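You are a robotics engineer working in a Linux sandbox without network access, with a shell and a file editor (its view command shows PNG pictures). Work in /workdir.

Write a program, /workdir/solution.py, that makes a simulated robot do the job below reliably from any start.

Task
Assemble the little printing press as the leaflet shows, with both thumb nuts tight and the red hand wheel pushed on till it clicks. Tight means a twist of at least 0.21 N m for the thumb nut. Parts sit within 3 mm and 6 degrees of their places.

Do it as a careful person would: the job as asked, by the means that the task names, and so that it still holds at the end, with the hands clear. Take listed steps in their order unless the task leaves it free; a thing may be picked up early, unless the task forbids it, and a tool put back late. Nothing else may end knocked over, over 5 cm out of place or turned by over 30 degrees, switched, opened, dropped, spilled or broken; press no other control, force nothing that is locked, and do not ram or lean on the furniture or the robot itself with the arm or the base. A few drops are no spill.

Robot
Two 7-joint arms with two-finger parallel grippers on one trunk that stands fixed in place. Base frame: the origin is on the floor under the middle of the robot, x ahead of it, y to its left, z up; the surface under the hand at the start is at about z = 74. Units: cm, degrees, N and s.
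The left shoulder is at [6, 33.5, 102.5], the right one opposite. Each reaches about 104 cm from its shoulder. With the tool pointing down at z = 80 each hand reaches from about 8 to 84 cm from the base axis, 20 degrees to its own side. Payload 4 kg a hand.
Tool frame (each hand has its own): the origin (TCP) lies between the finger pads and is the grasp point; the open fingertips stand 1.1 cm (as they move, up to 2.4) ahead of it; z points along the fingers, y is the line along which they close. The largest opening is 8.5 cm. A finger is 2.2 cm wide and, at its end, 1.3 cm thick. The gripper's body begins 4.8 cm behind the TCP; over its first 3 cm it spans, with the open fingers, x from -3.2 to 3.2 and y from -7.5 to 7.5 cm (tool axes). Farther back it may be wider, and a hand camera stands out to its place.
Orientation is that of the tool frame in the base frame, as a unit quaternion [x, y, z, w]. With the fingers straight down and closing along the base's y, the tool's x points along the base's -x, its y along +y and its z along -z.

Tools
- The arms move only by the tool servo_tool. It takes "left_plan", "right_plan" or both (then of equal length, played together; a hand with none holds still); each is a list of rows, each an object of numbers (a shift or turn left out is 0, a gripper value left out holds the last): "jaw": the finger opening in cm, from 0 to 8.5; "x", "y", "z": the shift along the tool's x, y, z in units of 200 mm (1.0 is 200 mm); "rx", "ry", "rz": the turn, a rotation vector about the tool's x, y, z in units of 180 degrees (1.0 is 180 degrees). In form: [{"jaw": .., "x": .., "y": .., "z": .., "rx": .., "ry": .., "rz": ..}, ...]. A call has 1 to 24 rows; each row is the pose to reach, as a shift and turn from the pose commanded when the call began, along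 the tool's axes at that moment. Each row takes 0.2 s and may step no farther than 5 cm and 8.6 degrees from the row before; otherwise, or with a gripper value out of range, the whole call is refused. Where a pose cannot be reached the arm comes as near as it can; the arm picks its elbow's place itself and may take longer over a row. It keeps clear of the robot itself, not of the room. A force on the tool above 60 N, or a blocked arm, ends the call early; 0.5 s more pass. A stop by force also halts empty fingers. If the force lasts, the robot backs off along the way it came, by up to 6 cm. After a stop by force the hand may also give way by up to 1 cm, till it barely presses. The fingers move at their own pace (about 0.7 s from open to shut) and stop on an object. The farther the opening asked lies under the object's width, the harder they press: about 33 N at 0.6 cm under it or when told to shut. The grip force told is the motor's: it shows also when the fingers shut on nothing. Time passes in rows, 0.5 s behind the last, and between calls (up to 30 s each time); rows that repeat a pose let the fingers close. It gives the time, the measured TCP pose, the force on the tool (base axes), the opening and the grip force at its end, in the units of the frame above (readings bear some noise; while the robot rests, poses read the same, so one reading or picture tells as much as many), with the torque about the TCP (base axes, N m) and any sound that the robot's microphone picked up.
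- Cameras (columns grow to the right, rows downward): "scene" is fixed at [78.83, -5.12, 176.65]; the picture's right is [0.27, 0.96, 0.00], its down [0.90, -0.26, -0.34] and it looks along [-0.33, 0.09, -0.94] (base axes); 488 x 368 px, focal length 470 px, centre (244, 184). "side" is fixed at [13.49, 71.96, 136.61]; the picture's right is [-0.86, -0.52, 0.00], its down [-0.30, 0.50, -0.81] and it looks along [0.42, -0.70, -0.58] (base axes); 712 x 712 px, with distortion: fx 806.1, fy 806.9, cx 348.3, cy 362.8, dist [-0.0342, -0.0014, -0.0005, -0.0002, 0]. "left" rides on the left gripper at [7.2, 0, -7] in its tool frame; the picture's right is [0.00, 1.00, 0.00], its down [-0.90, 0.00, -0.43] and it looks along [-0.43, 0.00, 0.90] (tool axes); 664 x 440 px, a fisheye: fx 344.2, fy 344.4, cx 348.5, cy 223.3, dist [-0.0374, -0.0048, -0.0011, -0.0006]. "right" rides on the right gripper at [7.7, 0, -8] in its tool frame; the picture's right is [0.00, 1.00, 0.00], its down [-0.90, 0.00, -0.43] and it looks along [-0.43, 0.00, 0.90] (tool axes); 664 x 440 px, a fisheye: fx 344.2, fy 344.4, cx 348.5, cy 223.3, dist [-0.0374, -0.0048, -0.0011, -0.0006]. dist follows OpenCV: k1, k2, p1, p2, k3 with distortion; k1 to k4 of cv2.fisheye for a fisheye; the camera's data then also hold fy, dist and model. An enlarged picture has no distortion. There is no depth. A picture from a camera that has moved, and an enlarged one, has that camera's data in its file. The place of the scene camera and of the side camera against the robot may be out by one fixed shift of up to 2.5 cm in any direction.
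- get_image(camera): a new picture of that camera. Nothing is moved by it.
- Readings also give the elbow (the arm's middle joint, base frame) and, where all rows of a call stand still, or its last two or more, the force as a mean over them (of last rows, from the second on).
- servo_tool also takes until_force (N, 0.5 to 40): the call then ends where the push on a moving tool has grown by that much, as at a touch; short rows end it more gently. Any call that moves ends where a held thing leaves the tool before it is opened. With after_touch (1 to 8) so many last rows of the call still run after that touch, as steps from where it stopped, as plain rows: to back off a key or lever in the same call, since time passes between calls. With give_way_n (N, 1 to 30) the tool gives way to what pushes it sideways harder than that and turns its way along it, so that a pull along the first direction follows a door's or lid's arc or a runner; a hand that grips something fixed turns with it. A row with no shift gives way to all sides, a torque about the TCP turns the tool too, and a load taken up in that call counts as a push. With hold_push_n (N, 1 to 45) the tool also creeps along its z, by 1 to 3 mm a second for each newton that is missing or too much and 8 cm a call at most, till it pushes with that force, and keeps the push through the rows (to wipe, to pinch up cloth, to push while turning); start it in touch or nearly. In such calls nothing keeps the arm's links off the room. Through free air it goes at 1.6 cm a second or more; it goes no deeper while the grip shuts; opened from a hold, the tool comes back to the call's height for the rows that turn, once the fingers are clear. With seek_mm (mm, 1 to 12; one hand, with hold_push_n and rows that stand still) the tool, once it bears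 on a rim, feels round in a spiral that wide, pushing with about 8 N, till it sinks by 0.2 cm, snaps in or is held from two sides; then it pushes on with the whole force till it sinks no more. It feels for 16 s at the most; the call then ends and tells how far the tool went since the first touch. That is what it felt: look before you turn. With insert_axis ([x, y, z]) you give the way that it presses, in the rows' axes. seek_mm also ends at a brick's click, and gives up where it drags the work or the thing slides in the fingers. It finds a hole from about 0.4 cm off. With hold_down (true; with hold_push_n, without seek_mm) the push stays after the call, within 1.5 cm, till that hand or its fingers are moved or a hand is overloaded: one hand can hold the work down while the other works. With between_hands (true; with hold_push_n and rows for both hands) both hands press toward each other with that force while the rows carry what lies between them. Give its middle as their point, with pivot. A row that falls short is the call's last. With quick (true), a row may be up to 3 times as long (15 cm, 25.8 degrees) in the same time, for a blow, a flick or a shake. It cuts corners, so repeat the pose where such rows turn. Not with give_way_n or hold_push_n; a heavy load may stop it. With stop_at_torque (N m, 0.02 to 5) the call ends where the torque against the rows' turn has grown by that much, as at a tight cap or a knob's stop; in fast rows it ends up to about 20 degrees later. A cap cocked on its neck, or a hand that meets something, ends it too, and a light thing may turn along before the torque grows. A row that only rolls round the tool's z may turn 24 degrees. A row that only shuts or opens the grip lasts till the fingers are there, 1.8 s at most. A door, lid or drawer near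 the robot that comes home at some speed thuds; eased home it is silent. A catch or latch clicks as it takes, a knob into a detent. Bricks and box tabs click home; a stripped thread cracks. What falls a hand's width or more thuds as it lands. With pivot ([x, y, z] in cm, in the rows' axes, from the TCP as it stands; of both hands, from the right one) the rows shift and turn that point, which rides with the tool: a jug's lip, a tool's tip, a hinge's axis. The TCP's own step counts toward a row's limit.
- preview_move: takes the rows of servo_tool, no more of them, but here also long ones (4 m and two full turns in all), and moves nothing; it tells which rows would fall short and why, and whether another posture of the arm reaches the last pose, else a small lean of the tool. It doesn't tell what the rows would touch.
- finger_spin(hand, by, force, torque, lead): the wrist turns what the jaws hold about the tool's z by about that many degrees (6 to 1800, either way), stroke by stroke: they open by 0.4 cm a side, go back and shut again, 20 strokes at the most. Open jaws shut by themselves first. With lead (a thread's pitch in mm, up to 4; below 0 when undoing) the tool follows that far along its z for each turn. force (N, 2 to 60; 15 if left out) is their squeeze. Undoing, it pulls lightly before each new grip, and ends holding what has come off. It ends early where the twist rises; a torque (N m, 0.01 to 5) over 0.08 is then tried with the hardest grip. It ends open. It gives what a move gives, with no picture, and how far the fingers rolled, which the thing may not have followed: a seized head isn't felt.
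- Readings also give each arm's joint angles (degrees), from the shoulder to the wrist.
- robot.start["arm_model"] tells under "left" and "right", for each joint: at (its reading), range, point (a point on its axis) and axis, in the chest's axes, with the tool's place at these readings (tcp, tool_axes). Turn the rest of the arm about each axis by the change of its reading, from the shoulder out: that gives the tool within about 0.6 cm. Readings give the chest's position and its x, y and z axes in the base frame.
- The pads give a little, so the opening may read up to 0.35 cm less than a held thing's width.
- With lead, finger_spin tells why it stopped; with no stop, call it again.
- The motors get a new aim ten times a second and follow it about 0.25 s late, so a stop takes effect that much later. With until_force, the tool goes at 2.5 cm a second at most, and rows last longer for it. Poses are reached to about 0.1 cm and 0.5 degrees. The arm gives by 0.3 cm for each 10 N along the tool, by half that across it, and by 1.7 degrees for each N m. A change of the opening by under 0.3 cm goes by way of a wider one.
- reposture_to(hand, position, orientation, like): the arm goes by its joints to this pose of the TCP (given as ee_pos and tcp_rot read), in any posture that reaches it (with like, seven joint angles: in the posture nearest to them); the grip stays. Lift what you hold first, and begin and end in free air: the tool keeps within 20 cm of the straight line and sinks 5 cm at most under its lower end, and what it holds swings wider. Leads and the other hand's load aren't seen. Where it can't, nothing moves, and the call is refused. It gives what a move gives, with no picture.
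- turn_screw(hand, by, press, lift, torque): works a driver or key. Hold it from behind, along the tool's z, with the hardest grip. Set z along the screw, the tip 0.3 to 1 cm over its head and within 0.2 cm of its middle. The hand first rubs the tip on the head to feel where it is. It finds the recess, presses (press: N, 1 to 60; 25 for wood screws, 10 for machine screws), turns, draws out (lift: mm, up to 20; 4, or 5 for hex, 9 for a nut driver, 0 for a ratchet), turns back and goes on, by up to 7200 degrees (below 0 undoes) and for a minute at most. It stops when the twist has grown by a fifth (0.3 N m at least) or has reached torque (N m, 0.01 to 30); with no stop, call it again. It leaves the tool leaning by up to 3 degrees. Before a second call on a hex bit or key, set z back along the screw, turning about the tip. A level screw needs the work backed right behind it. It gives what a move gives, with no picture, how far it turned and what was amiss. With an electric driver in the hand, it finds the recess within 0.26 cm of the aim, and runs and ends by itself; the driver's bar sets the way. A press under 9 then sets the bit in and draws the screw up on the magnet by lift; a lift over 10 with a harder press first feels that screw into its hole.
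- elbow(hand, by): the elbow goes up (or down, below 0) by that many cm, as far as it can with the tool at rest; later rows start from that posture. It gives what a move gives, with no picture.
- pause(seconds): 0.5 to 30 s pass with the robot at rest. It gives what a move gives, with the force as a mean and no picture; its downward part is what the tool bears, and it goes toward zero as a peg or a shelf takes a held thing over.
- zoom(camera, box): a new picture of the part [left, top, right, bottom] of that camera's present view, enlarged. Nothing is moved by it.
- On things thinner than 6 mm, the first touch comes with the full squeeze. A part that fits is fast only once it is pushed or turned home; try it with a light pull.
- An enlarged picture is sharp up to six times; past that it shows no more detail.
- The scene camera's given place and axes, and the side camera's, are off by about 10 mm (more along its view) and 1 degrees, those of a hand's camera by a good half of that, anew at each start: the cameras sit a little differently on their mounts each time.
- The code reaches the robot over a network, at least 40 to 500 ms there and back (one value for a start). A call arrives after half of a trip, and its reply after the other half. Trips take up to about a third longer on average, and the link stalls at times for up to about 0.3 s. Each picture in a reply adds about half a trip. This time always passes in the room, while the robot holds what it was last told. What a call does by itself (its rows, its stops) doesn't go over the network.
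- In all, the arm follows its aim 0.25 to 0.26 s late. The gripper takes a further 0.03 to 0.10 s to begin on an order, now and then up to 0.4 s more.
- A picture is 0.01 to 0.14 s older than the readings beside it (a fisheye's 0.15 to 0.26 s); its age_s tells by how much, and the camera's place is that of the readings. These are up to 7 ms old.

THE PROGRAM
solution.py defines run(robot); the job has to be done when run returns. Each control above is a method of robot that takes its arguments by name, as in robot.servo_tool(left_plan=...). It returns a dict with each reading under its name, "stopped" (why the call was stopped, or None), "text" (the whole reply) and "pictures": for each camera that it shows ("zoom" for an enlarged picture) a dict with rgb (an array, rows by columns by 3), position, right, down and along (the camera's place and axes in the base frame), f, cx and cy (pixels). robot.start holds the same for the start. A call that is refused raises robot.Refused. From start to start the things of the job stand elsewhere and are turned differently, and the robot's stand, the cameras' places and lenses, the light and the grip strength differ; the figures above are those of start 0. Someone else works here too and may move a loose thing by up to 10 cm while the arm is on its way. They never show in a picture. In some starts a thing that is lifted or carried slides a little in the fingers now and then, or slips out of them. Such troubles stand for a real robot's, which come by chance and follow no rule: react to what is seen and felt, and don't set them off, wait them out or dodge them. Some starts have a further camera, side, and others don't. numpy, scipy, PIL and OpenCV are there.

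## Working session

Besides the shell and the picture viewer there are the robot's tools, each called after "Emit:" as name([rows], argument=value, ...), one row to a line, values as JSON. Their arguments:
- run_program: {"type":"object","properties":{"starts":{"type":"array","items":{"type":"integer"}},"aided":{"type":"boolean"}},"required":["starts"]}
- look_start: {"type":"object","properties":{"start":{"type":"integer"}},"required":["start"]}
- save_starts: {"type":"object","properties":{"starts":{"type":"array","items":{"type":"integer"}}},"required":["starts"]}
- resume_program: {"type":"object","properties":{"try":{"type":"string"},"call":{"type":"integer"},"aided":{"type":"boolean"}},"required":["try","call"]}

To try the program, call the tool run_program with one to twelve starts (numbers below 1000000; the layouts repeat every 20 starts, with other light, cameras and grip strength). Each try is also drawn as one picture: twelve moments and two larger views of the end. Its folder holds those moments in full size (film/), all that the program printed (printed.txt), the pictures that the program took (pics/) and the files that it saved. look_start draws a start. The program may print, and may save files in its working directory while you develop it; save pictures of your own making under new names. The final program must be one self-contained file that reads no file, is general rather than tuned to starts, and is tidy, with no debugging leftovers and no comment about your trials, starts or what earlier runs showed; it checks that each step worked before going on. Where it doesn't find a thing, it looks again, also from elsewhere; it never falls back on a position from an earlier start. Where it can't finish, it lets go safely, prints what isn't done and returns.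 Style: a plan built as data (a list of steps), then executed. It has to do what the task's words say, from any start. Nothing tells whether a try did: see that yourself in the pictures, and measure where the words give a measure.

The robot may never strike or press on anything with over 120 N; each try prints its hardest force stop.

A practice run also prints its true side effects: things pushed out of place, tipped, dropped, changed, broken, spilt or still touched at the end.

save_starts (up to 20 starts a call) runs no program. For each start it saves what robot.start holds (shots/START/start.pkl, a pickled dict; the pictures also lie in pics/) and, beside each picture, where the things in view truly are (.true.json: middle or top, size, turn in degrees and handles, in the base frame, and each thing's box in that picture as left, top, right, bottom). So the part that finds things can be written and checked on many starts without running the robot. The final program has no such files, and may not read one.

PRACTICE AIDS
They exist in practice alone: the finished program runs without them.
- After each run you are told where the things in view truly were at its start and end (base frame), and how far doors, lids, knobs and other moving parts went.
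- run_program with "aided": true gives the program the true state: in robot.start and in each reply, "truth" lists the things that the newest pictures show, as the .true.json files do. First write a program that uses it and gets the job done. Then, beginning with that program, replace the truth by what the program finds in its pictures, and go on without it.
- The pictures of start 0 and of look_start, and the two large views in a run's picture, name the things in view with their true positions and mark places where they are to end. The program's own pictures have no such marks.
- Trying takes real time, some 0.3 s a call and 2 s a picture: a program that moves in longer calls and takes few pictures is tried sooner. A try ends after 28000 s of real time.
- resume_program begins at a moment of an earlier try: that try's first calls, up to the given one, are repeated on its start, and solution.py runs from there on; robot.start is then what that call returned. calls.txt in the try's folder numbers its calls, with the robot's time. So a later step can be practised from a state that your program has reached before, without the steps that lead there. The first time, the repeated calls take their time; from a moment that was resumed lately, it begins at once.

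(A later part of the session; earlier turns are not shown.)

View /workdir/runs/011_start127/film.png

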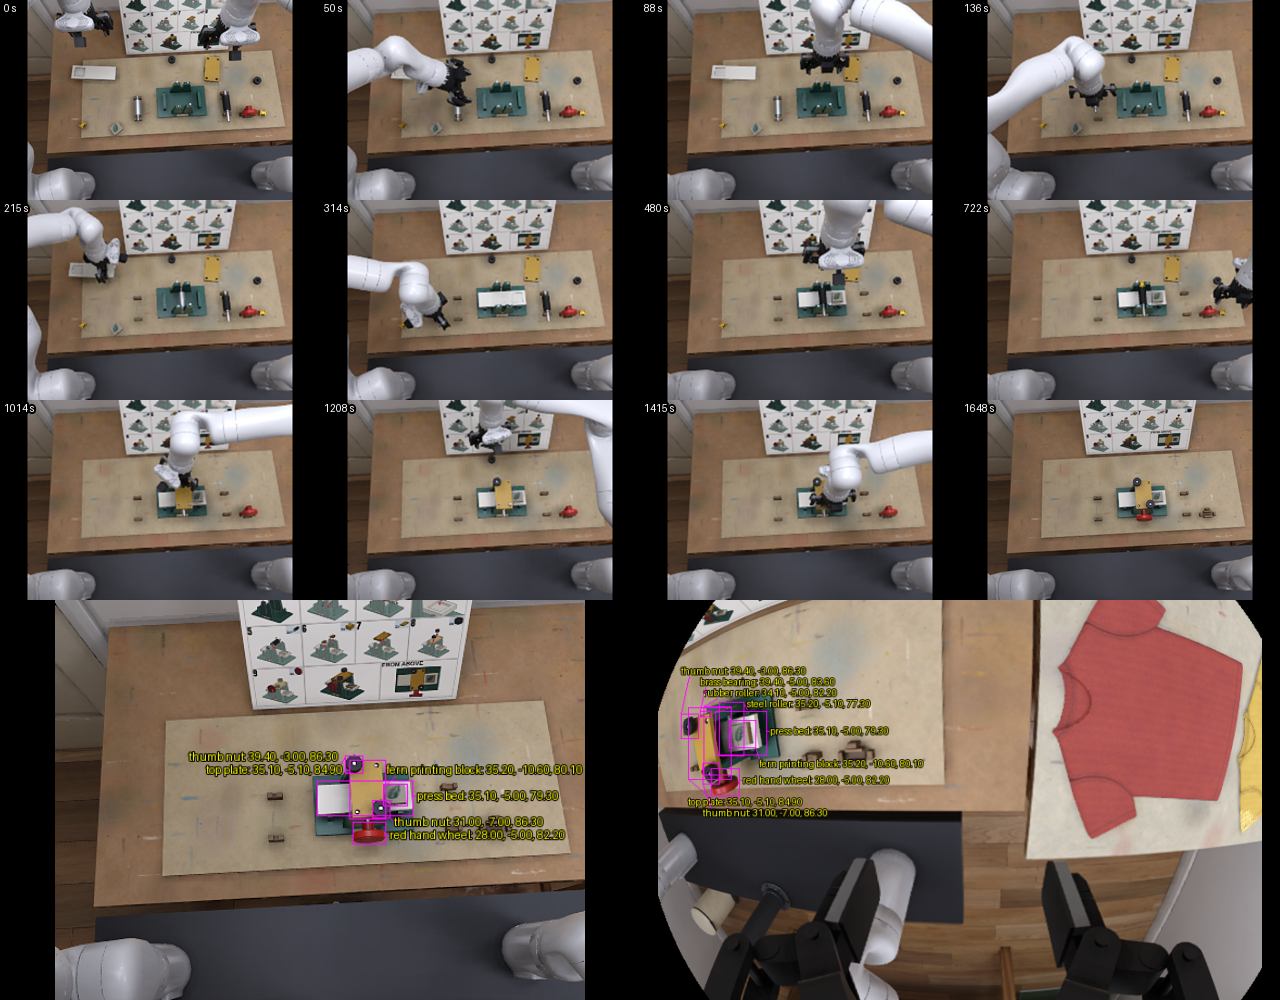

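```bash
cd /workdir; ls; ls src dev runs; wc -l src/*.py; cat dev/build.sh; cat dev/hook.py; cat dev/ed.py; cat src/a_geo.py
```

```text
dev
pics
runs
shots
solution.py
src
start0
dev:
build.sh
collect.py
core.py
ed.py
exp1.py
exp2.py
exp3.py
expb.py
fitframe.py
fitparts.py
hook.py
lib0.py
lib1.py
mont.py
shapefit.py
t_grasp.py
t_ident.py
vis.py

runs:
002_start0
003_start0
004_start8
005_start0
006_start0
007_start0
008_start0
009_start0
010_start100
010_start101
010_start102
010_start103
010_start104
010_start105
010_start106
010_start107
010_start108
010_start109
010_start112
010_start116
011_start120
011_start124
011_start127
011_start129

src:
a_geo.py
b_view.py
c_models.py
d_arm.py
e_bench.py
f_job.py
  158 src/a_geo.py
  340 src/b_view.py
  162 src/c_models.py
  221 src/d_arm.py
  204 src/e_bench.py
  375 src/f_job.py
 1460 total
#!/bin/bash
# build.sh [extra.py] ; REPLAY="('folder',n)" optional; CLEAN=1 for the bare program
cd /workdir
if [ -n "$CLEAN" ]; then cat src/[a-z]_*.py | grep -v '#DBG$' > solution.py; exit; fi
{ cat src/[a-z]_*.py; [ -n "$1" ] && cat $1; echo "REPLAY=${REPLAY:-None}"; cat dev/hook.py; } > solution.py

# ---- development harness
import pickle as _pk, traceback as _tb, time as _tm, glob as _gl, json as _js
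class _Log:
    def __init__(s, robot, replay=None):
        s.r, s.Refused, s.start, s.log, s.n, s.replay = robot, robot.Refused, robot.start, [], 0, []
        if replay:
            folder, count = replay
            start, log = _pk.load(open(folder + '/log.pkl', 'rb'))
            s.start, s.replay, s.folder = start, log[:count], folder
    def __getattr__(s, name):
        def call(**kw):
            s.n += 1
            if s.n <= len(s.replay):
                n0, k0, r = s.replay[s.n - 1]
                assert n0 == name, (s.n, n0, name)
                s.log.append((name, kw, r))
                return dict(r, pictures={c: dict(p, rgb=cv2.imdecode(p['rgb'], 1)) for c, p in r['pictures'].items()})
            r = getattr(s.r, name)(**kw)
            s.log.append((name, kw, dict(r, pictures={c: dict(p, rgb=cv2.imencode('.png', p['rgb'])[1]) for c, p in r['pictures'].items()})))
            return r
        return call
_nf = open('notes.txt', 'w')
def _fm(a):
    if isinstance(a, np.ndarray): return '[' + ' '.join(_fm(float(x)) for x in a.ravel()) + ']'
    if isinstance(a, (float, np.floating)): return f'{a:.2f}'.rstrip('0').rstrip('.')
    if isinstance(a, (list, tuple)): return '[' + ' '.join(map(_fm, a)) + ']'
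    return str(a)
def note(*a):
    t = next((r['t'] for _, _, r in LOG.log[::-1] if 't' in r), 0)
    _nf.write(f'#{LOG.n} {t:.0f}s ' + ' '.join(map(_fm, a)) + '\n'); _nf.flush()
_run = run
def run(robot):
    global LOG
    LOG = _Log(robot, REPLAY)
    t0 = _tm.time()
    try: _run(LOG)
    except Exception: print(_tb.format_exc())
    finally:
        print('calls', LOG.n, 'real', round(_tm.time() - t0), 'cpu', round(_tm.process_time()))
        _pk.dump((LOG.start, LOG.log), open('log.pkl', 'wb'))
def sub(fn, old, new, count=1):
    fn='/workdir/src/'+fn if not fn.startswith('/') else fn
    s=open(fn).read(); assert old in s, (fn, old[:60]); open(fn,'w').write(s.replace(old,new,count))
def between(fn, a, b, new):
    fn='/workdir/src/'+fn
    s=open(fn).read(); i=s.index(a); j=s.index(b,i+1) if b else len(s); open(fn,'w').write(s[:i]+new+s[j:])
"""Assembles the little printing press as its leaflet shows.

The hand cameras are calibrated on the press frame. Each part is then found by colour, measured by
fitting its edges, picked up, measured again in the fingers, set in under a force guard and checked.
Poses are 4 x 4 matrices; units are cm, degrees, N and N m.
"""
from dataclasses import dataclass
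from functools import lru_cache
from itertools import product

import cv2
import numpy as np
from scipy.spatial import ConvexHull
from scipy.spatial.transform import Rotation

inv, norm = np.linalg.inv, np.linalg.norm
X, Y, UP = np.eye(3)


class Setback(Exception):
    """A step did not work out this time."""


# ---------------------------------------------------------------------------------------- geometry

def pose(position=(0, 0, 0), axes=np.eye(3)):
    T = np.eye(4)
    T[:3, :3], T[:3, 3] = axes, position
    return T


def shift(x=0.0, y=0.0, z=0.0):
    return pose((x, y, z))


def spin(vector):
    return cv2.Rodrigues(np.asarray(vector, float))[0]


def turn(axis, degrees):
    return pose(axes=spin(np.eye(3)["xyz".index(axis)] * np.radians(degrees)))


def rotvec(axes):
    return Rotation.from_matrix(axes[:3, :3]).as_rotvec()


def angle(a, b):
    """The angle between the orientations of two poses."""
    return np.degrees(np.arccos(np.clip(((a[:3, :3] * b[:3, :3]).sum() - 1) / 2, -1, 1)))


def heading(T):
    """The turn about the vertical that is contained in a rotation."""
    x, y, z, w = Rotation.from_matrix(T[:3, :3]).as_quat()
    return (np.degrees(2 * np.arctan2(z, w)) + 180) % 360 - 180


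def tilt(direction):
    """How far a direction leans from straight up."""
    return np.degrees(np.arccos(np.clip(direction[2], -1, 1)))


def aligning(source, target):
    """The least turn that takes one direction into another."""
    return pose(axes=Rotation.align_vectors([target], [source])[0].as_matrix())


def apart(a, b):
    return norm(a[:3, 3] - b[:3, 3])


def apply(T, points):
    return np.asarray(points, float) @ T[:3, :3].T + T[:3, 3]


def unit(vectors):
    return vectors / np.maximum(norm(vectors, axis=-1, keepdims=True), 1e-9)


def box(xs, ys, zs):
    return np.array(list(product(xs, ys, zs)), float)


def prism(xs, outline):
    return np.array([(x, y, z) for x in xs for y, z in outline], float)


def lathe(profile, axis="z", centre=(0, 0, 0), sides=36):
    a = (np.arange(sides) + 0.5) * 2 * np.pi / sides
    points = np.vstack([np.c_[r * np.cos(a), r * np.sin(a), np.full(sides, h)] for h, r in profile])
    return np.roll(points, "xyz".index(axis) + 1, axis=1) + centre


def oblong(xs, ys, z):
    return box(xs, ys, [z])[[0, 1, 3, 2]]


class Shape:
    """A body of convex pieces, with sample points along its edges and along marks on its faces."""

    def __init__(self, pieces, marks=(), spacing=0.2):
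        self.pieces, self.corners, self.planes = pieces, np.vstack(pieces), []
        self.radius = norm(self.corners, axis=1).max()
        edges = []
        for corners in pieces:
            hull = ConvexHull(corners)
            self.planes.append(np.unique(hull.equations.round(5), axis=0))
            normals = hull.equations[:, :3]
            edges += [(*corners[np.delete(hull.simplices[i], c)], normals[i], normals[j])
                      for (i, c), j in np.ndenumerate(hull.neighbors)
                      if j > i and normals[i] @ normals[j] < 0.9999]
        samples = self._sampled(edges, spacing)
        points, _, first, second = samples
        buried = self.holds(points + 0.02 * first - 0.004 * second)
        buried |= self.holds(points + 0.02 * second - 0.004 * first)
        samples = samples[:, ~buried]
        for loop, normal in marks:
            lines = [(a, b, normal, normal) for a, b in zip(loop, np.roll(loop, -1, 0))]
            samples = np.concatenate([samples, self._sampled(lines, spacing)], axis=1)
        self.points, self.tangents, self.first, self.second = samples
        bend = (self.first * self.second).sum(1)
        self.sharp = (bend < 0.6) | (bend > 0.9999)

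    @staticmethod
    def _sampled(edges, spacing):
        rows = []
        for a, b, first, second in edges:
            count = max(1, round(norm(b - a) / spacing))
            along = unit(b - a)
            rows += [(a + (b - a) * (i + 0.5) / count, along, first, second) for i in range(count)]
        return np.array(rows, float).transpose(1, 0, 2)

    def holds(self, points):
        return np.any([(points @ p[:, :3].T + p[:, 3]).max(1) < 0 for p in self.planes], axis=0)

    def entries(self, origins, directions, margin=0.0):
        """How many of its lengths each ray runs until it enters the body; infinite for a miss."""
        nearest = np.full(len(origins), np.inf)
        for planes in self.planes:
            outside = origins @ planes[:, :3].T + planes[:, 3] - margin
            rate = directions @ planes[:, :3].T
            crossing = -outside / np.where(rate == 0, 1e-12, rate)
            enter = np.where(rate < 0, crossing, 0).max(1).clip(0)
            leave = np.where(rate >= 0, crossing, np.inf).min(1)
            nearest = np.minimum(nearest, np.where(enter < leave, enter, np.inf))
        return nearest

    def hides(self, eye, points, margin=-0.012):
        return self.entries(points, eye - points, margin) < 1

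    def visible(self, eye):
        """Which edge samples an eye sees as outline or as a sharp edge."""
        sight = eye - self.points
        a, b = (sight * self.first).sum(1), (sight * self.second).sum(1)
        index = np.flatnonzero((a * b < 0) | (self.sharp & (a > 0) & (b > 0)))
        return index[~self.hides(eye, self.points[index])]
```

```bash
cd /workdir; cat src/b_view.py
```

```text
# ------------------------------------------------------------------------------------------ vision

def to_pixels(lens, points):
    """Projects points given in the camera's own axes."""
    x, y, z = np.moveaxis(points, -1, 0)
    if lens.get("model") == "fisheye":
        r = np.maximum(np.hypot(x, y), 1e-9)
        theta = np.minimum(np.arctan2(r, z), 1.4)
        gain = theta * np.polyval([*lens["dist"][::-1], 1], theta ** 2) / r
    else:
        gain = 1 / np.maximum(z, 1e-3)
    return np.stack([lens["cx"] - 0.5 + lens["f"] * x * gain,
                     lens["cy"] - 0.5 + lens.get("fy", lens["f"]) * y * gain], axis=-1)


def camera_pose(picture):
    axes = np.c_[picture["right"], picture["down"], picture["along"]]
    return pose(picture["position"], Rotation.from_matrix(axes).as_matrix())


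def sample(image, pixels):
    pixels = pixels.astype(np.float32)
    return cv2.remap(image, pixels[..., 0], pixels[..., 1], cv2.INTER_LINEAR,
                     borderMode=cv2.BORDER_REPLICATE)


class View:
    """A hand camera's picture, the tool's pose at that time and the bodies that may hide things."""

    def __init__(self, picture, arm, tool, blockers):
        self.picture, self.arm, self.tool, self.blockers = picture, arm, tool, blockers
        self.rgb = cv2.GaussianBlur(picture["rgb"].astype(np.float32), (0, 0), 0.9)
        self.tone = np.sqrt(self.rgb / 255 + 0.02)
        self.size = np.array(self.rgb.shape[1::-1])

    @property
    def camera(self):
        return self.tool @ self.arm.mount

    @property
    def eye(self):
        return self.camera[:3, 3]

    def project(self, points):
        return to_pixels(self.picture, apply(inv(self.camera), points))

    def scale(self, point):
        """Pixels per cm at a point."""
        return self.picture["f"] / norm(point - self.eye)

    def sees(self, points, margin=0.0):
        pixels = self.project(points)
        free = ((pixels > 5) & (pixels < self.size - 6)).all(1)
        for shape, T in self.blockers:
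            free &= ~shape.hides(apply(inv(T), self.eye), apply(inv(T), points), margin)
        return free

    def edges(self, shape, T, reach):
        """For the shape's visible edge samples: where they are, the way across each edge, how far
        that way the picture's own edge lies, and how clear it is."""
        index = shape.visible(apply(inv(T), self.eye))
        index = index[self.sees(apply(T, shape.points[index]))]
        if not len(index):
            return np.zeros((0, 3)), np.zeros((0, 3)), np.zeros(0), np.zeros(0)
        points, tangents = apply(T, shape.points[index]), shape.tangents[index] @ T[:3, :3].T
        across = unit(np.cross(points - self.eye, tangents))
        pixels = self.project(points)
        along = unit(self.project(points + 0.01 * tangents) - pixels)
        normal = along[:, ::-1] * [1, -1]
        scale = ((self.project(points + 0.01 * across) - pixels) * normal).sum(1) / 0.01
        span = max(1.5, reach * np.abs(scale).mean())
        steps = np.arange(-np.ceil(span) - 2, np.ceil(span) + 2.1, 0.5)
        lines = pixels[:, None] + steps[:, None] * normal[:, None]
        profile = sum(sample(self.tone, lines + side * along[:, None]) for side in (-1.5, 0, 1.5)) / 3
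        slope = norm(profile[:, 2:] - profile[:, :-2], axis=2)
        before, here, after, steps = slope[:, :-2], slope[:, 1:-1], slope[:, 2:], steps[2:-2]
        merit = np.minimum(here, 0.1 + 0.2 * here) * np.exp(-0.7 * (steps / span) ** 2)
        merit *= (here >= after) & (here > before)
        best = np.arange(len(index)), merit.argmax(1)
        curve = np.minimum(before[best] - 2 * here[best] + after[best], -1e-6)
        offset = steps[best[1]] + 0.25 * (before[best] - after[best]) / curve
        return points, across, offset / scale, np.clip(here[best] / 0.04, 0, 1) * (merit[best] > 0)


def fit(shape, T, views, reaches, stiffness=0.0, axes=np.eye(3), calibrate=False):
    """Moves a shape until its edges lie on those in the views. The stiffness holds its shifts and
    turns along the given axes back; with calibrate, the camera's mount is fitted along with it."""
    count = 12 if calibrate else 6
    hold = np.r_[np.broadcast_to(stiffness, 6), np.zeros(count - 6)]
    moved = np.zeros(count)
    for reach in reaches:
        rows, offsets, weights = [], [], []
        for view in views:
            points, across, offset, clarity = view.edges(shape, T, reach)
            row = [across @ axes, np.cross(points - T[:3, 3], across) @ axes]
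            if calibrate:
                own = view.camera[:3, :3]
                row += [-across @ own, -np.cross(points - view.eye, across) @ own]
            rows.append(np.hstack(row))
            offsets.append(offset)
            weights.append(clarity)
        J, offset, clarity = np.vstack(rows), np.hstack(offsets), np.hstack(weights)
        step = np.zeros(count)
        for power in (1, 1, 2, 2, 2):
            weight = clarity / (1 + ((offset - J @ step) / (0.3 * reach)) ** 2) ** power
            step = np.linalg.solve(J.T @ (J * weight[:, None]) + np.diag(hold + 0.05),
                                   J.T @ (weight * offset) - hold * moved)
        moved += step
        T = pose(T[:3, 3] + axes @ step[:3], spin(axes @ step[3:6]) @ T[:3, :3])
        if calibrate:
            views[0].arm.mount = views[0].arm.mount @ pose(step[6:9], spin(step[9:]))
    return T


def support(shape, T, views, tolerance=0.05):
    """The share of a shape's visible edges that the pictures bear out."""
    found = [view.edges(shape, T, 2 * tolerance)[2:] for view in views]
    offset, clarity = np.hstack(found)
    return (np.minimum(2 * clarity, 1) * np.exp(-(offset / tolerance) ** 2)).sum() / max(len(offset), 25)


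def is_deep_green(rgb):
    return (rgb[..., 1] + 8 > 1.13 * (rgb[..., 0] + 8)) & (rgb[..., 1] > 25)


def board_colour(view, frame):
    """The colour that the beige board under the press frame has in this picture."""
    around = box(np.arange(-11, 19.1), np.arange(-38, 38.1), [0])
    around = apply(frame, around[(np.abs(around[:, 0]) > 7) | (np.abs(around[:, 1]) > 10.5)])
    colours = sample(view.rgb, view.project(around)[None])[0]
    colours = colours[view.sees(around) & ~is_deep_green(colours)]
    return np.median(colours if len(colours) > 30 else view.rgb.reshape(-1, 3), axis=0)


def coloured(rgb, board, name):
    """Which pixels have the named colour, judged against the board's to allow for the light."""
    red, green, blue = np.moveaxis(np.log((rgb + 8) / (board + 8)), -1, 0)
    return COLOURS[name](green, green - red, blue - green)


COLOURS = {
    "ground": lambda light, greener, bluer: (np.abs(light + 0.15) < 0.6) & (np.abs(bluer + 0.03) < 0.13) & (greener < 0.07) & (greener > -0.33),
    "green": lambda light, greener, bluer: greener - 0.4 * np.abs(bluer) > 0.08,
    "yellow": lambda light, greener, bluer: (bluer < -0.24) & (greener > -0.55),
    "red": lambda light, greener, bluer: (greener < -0.4) & (bluer > -0.15),
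    "black": lambda light, greener, bluer: (light < -0.5) & (bluer > 0.06) & (np.abs(greener - 0.05) < 0.12),
    "white": lambda light, greener, bluer: (light > -0.05) & (bluer > 0.085),
    "grey": lambda light, greener, bluer: (light > -0.9) & (bluer > 0.085) & (np.abs(greener - 0.07) < 0.1),
}


def hull_measures(pixels):
    moments = cv2.moments(cv2.convexHull(pixels.astype(np.float32)))
    return np.array([moments["m10"], moments["m01"]]) / moments["m00"], moments["m00"]


def frame_in(view, T):
    """The press frame's pose from one enlarged picture, beginning with its green silhouette."""
    green = coloured(view.rgb, board_colour(view, T), "green").astype(np.uint8)
    green = cv2.morphologyEx(green, cv2.MORPH_OPEN, np.ones((7, 7)))
    outlines = cv2.findContours(green, cv2.RETR_EXTERNAL, cv2.CHAIN_APPROX_NONE)[0]
    if not outlines:
        return T, 0.0
    middle, area = hull_measures(max(outlines, key=cv2.contourArea)[:, 0])
    casting = FRAME.corners[FRAME.corners[:, 2] < 9.9]
    best = T, 0.0
    for yaw in (0, 8, -8, 18, -18, 30, -30, 45, -45):
        guess = T @ turn("z", yaw)
        for _ in range(6):
            drawn, drawn_area = hull_measures(view.project(apply(guess, casting)))
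            centre = apply(inv(view.camera), apply(guess, (0, 0, 3)))
            slide = np.r_[(middle - drawn) * centre[2] / view.picture["f"], 0]
            step = (centre + slide) * np.clip(np.sqrt(drawn_area / area), 0.9, 1.1) - centre
            guess = pose(view.camera[:3, :3] @ step) @ guess
        guess = fit(FRAME, guess, [view], (0.6, 0.5, 0.4), (0, 0, 0, 3e4, 3e4, 0))
        guess = fit(FRAME, guess, [view], (0.3, 0.2, 0.12, 0.08))
        best = max(best, (guess, support(FRAME, guess, [view], 0.07)), key=lambda pair: pair[1])
        if best[1] > 0.6:
            break
    return best


class Plan:
    """A level grid over part of the table, onto which pictures are laid."""

    def __init__(self, centre, half_sizes, cell):
        self.cell = cell
        offsets = [cell * np.arange(-round(half / cell), round(half / cell) + 1) for half in half_sizes]
        self.points = np.dstack(np.meshgrid(*offsets, [0.0], indexing="ij")) + centre
        self.shape = self.points.shape[:2]

    def laid(self, view, image):
        return sample(image.astype(np.float32), view.project(self.points))

    def seen(self, view):
        return view.sees(self.points.reshape(-1, 3), 0.25).reshape(self.shape)

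    def share(self, image, yaw, outer, inner=(0, 0), ahead=0.0):
        """The mean of a map over a turned rectangle, less an inner one, round every cell."""
        count = int(np.ceil((norm(outer) / 2 + abs(ahead)) / self.cell))
        x, y = np.mgrid[-count:count + 1, -count:count + 1] * self.cell
        c, s = np.cos(np.radians(yaw)), np.sin(np.radians(yaw))
        along, across = 2 * np.abs(c * x + s * y - ahead), 2 * np.abs(c * y - s * x)
        kernel = (along <= outer[0]) & (across <= outer[1]) & ~((along < inner[0]) & (across < inner[1]))
        return cv2.filter2D(image, -1, kernel / kernel.sum(), borderType=cv2.BORDER_CONSTANT)

    def peaks(self, scores, least, spacing):
        """The best places of a map, best first."""
        scores, found = scores.copy(), []
        while scores.max() > least and len(found) < 6:
            found.append((scores.max(), self.points[np.unravel_index(scores.argmax(), self.shape)]))
            scores[norm(self.points - found[-1][1], axis=2) < spacing] = 0
        return found


def sightings(part, views, plan, frame, bodies):
    """Where patches of the part's colour and size show in whole pictures, the likeliest first."""
    best = np.zeros(plan.shape)
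    patch = np.array(part.patch)
    points = plan.points.reshape(-1, 3)
    for view in views:
        usable = plan.seen(view)
        for shape, T in bodies:
            usable &= ~shape.hides(apply(inv(T), view.eye), apply(inv(T), points), 0.3).reshape(plan.shape)
        board = board_colour(view, frame)
        own, ground = (plan.laid(view, coloured(view.rgb, board, name)) * usable for name in (part.colour, "ground"))
        ground = np.maximum(ground, 0.6 * ~usable).astype(np.float32)
        steepness = unit(view.eye - plan.points)[..., 2]
        for yaw in range(0, 180, 15) if patch[0] != patch[1] else (0,):
            inside = plan.share(own, yaw, patch)
            alike, bare = (plan.share(image, yaw, patch + 5, patch + 2.4) for image in (own, ground))
            best = np.maximum(best, (inside - 2 * alike) * (0.3 + 0.7 * bare) * (0.4 + 0.6 * steepness))
    return [place for _, place in plan.peaks(best, 0.2, 0.5 * patch[0] + 1.2)]


def frame_among(views, plan):
    """The press frame's rough pose: the patch of deep green that is as large as its base."""
    seen = [plan.seen(view) for view in views]
    green = sum(plan.laid(view, is_deep_green(view.rgb)) * mask for view, mask in zip(views, seen))
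    green = (green / np.maximum(sum(seen), 1)).astype(np.float32)
    found = []
    for yaw in range(-90, 90, 3):
        scores = plan.share(green, yaw, (12, 19)) - plan.share(green, yaw, (16, 23), (12, 19))
        found += [(score, shift(*place[:2], BOARD_LEVEL) @ turn("z", yaw)) for score, place in plan.peaks(scores, 0.35, 200)]
    return max(found, key=lambda pair: pair[0], default=(0, None))[1]


def leaflet_in(views, plan, frame):
    """The pose of the leaflet's foot: a long white strip with bare ground before it and beside it."""
    white = np.max([plan.laid(view, coloured(view.rgb, board_colour(view, frame), "white")) * plan.seen(view)
                    for view in views], axis=0)
    found = []
    for yaw in heading(frame) + np.arange(-12, 13, 2):
        scores = plan.share(white, yaw, (1.5, 42), ahead=0.75) - plan.share(white, yaw, (1.5, 42), ahead=-1.0)
        scores -= 0.3 * plan.share(white, yaw, (1.5, 48), (2, 43), ahead=0.75)
        found += [(score, pose(place) @ turn("z", yaw)) for score, place in plan.peaks(scores, 0.55, 100)]
    return max(found, key=lambda pair: pair[0], default=(0, None))[1]


def edge_responses(image):
    """For eight directions, how near each cell lies to an edge across that direction."""
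    dx, dy = np.gradient(image, axis=(0, 1))
    slopes = [norm(np.cos(a) * dx + np.sin(a) * dy, axis=2) for a in np.arange(8) * np.pi / 8]
    maps = []
    for k, slope in enumerate(slopes):
        edge = np.clip((slope - 1.5 * slopes[k - 4]) / 0.035, 0, 1).astype(np.float32)
        maps.append(np.maximum.reduce([weight * cv2.dilate(edge, np.ones((size, size)))
                                       for size, weight in ((1, 1.0), (3, 0.85), (5, 0.45))]))
    return np.array(maps) - 0.5 * np.mean(maps, axis=0)


def search(shape, views, centre, guesses, scope):
    """Slides each guess (axes, and heights to try) over a level plane round the centre; gives the
    poses that match the pictures' edges best."""
    cell = max(0.08, shape.radius / 45)
    plan = Plan(centre, [1.3 * shape.radius + scope + 1.5] * 2, cell)
    maps = [edge_responses(plan.laid(view, cv2.GaussianBlur(view.tone, (0, 0), 0.4 * cell * view.scale(centre))))
            for view in views]
    slides = np.array(list(product(range(-int(scope / cell), int(scope / cell) + 1, 2), repeat=2)))
    flat_slides = slides[:, 0] * plan.shape[1] + slides[:, 1]
    ranked = []
    for axes, heights in guesses:
        outlines = []
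        for view in views:
            index = shape.visible(axes.T @ (view.eye - centre))
            index = index[np.linspace(0, len(index) - 1, 70).astype(int)]
            outlines.append((shape.points[index] @ axes.T, shape.tangents[index] @ axes.T))
        for height in heights:
            place, scores = np.r_[centre[:2], height], 0.0
            for view, responses, (points, tangents) in zip(views, maps, outlines):
                rays = points + place - view.eye
                spots = view.eye + rays * (centre[2] - view.eye[2]) / rays[:, 2:]
                cells = np.rint((spots - plan.points[0, 0])[:, :2] / cell).astype(int)
                across = np.cross(rays, tangents)
                bins = np.rint(np.arctan2(across[:, 1], across[:, 0]) * 8 / np.pi).astype(int) % 8
                flat = (bins * plan.shape[0] + cells[:, 0]) * plan.shape[1] + cells[:, 1]
                scores = scores + responses.take(flat[:, None] + flat_slides, mode="clip").mean(0)
            ranked.append((scores.max(), pose(place + np.r_[slides[scores.argmax()] * cell, 0], axes)))
    return [T for _, T in sorted(ranked, key=lambda pair: -pair[0])]


def likeness(part, T, views):
    """How well the pictures bear a part out at a pose, by its edges and its colour."""
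    body = part.shape.pieces[0]
    inner = apply(T, 0.4 * body.mean(0) + 0.6 * body)
    shares = []
    for view in views:
        board = view.arm.board * np.median(view.rgb[::8, ::8, 1]) / view.arm.board[1]
        colours = sample(view.rgb, view.project(np.r_[inner, (inner + T[:3, 3]) / 2])[None])
        shares.append(np.any([coloured(colours, board, name) for name in part.hues], axis=0).mean())
    return support(part.shape, T, views) * min(1.0, 0.4 + 1.5 * np.mean(shares))


def identify(part, views, centre, levels, scope):
    """Finds a part near the centre, resting on one of the levels: upright, on another side, or aslant.
    Gives its pose and how well that is borne out."""
    best = None, -1.0
    for ups in part.attitudes():
        guesses = []
        for up in ups:
            heights = np.array(levels) - (part.shape.corners @ up).min()
            guesses += [((turn("z", yaw) @ aligning(up, UP))[:3, :3], heights) for yaw in part.yaws(up)]
        for T in search(part.shape, views, centre, guesses, scope)[:8]:
            T = fit(part.shape, T, views, (0.35, 0.25), (0, 0, 0, 20, 20, 0))
            T = fit(part.shape, T, views, (0.2, 0.12, 0.08, 0.06))
            best = max(best, (T, likeness(part, T, views)), key=lambda pair: pair[1])
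        T = fit(part.shape, best[0], views, (0.3, 0.3, 0.2, 0.2, 0.12, 0.08, 0.06))
        best = max(best, (T, likeness(part, T, views)), key=lambda pair: pair[1])
        if best[1] > part.sure:
            break
    return part.righted(best[0], views), best[1]


def cluttered(points, views, frame):
    """Which of some sets of points may lie inside something: no picture shows bare ground behind them."""
    seen = np.array([view.sees(points.reshape(-1, 3), 0.15).reshape(points.shape[:2]) for view in views])
    bare = np.array([coloured(sample(view.rgb, view.project(points)), board_colour(view, frame), "ground")
                     for view in views])
    return seen.any(0) & ~(seen & bare).any(0)
```

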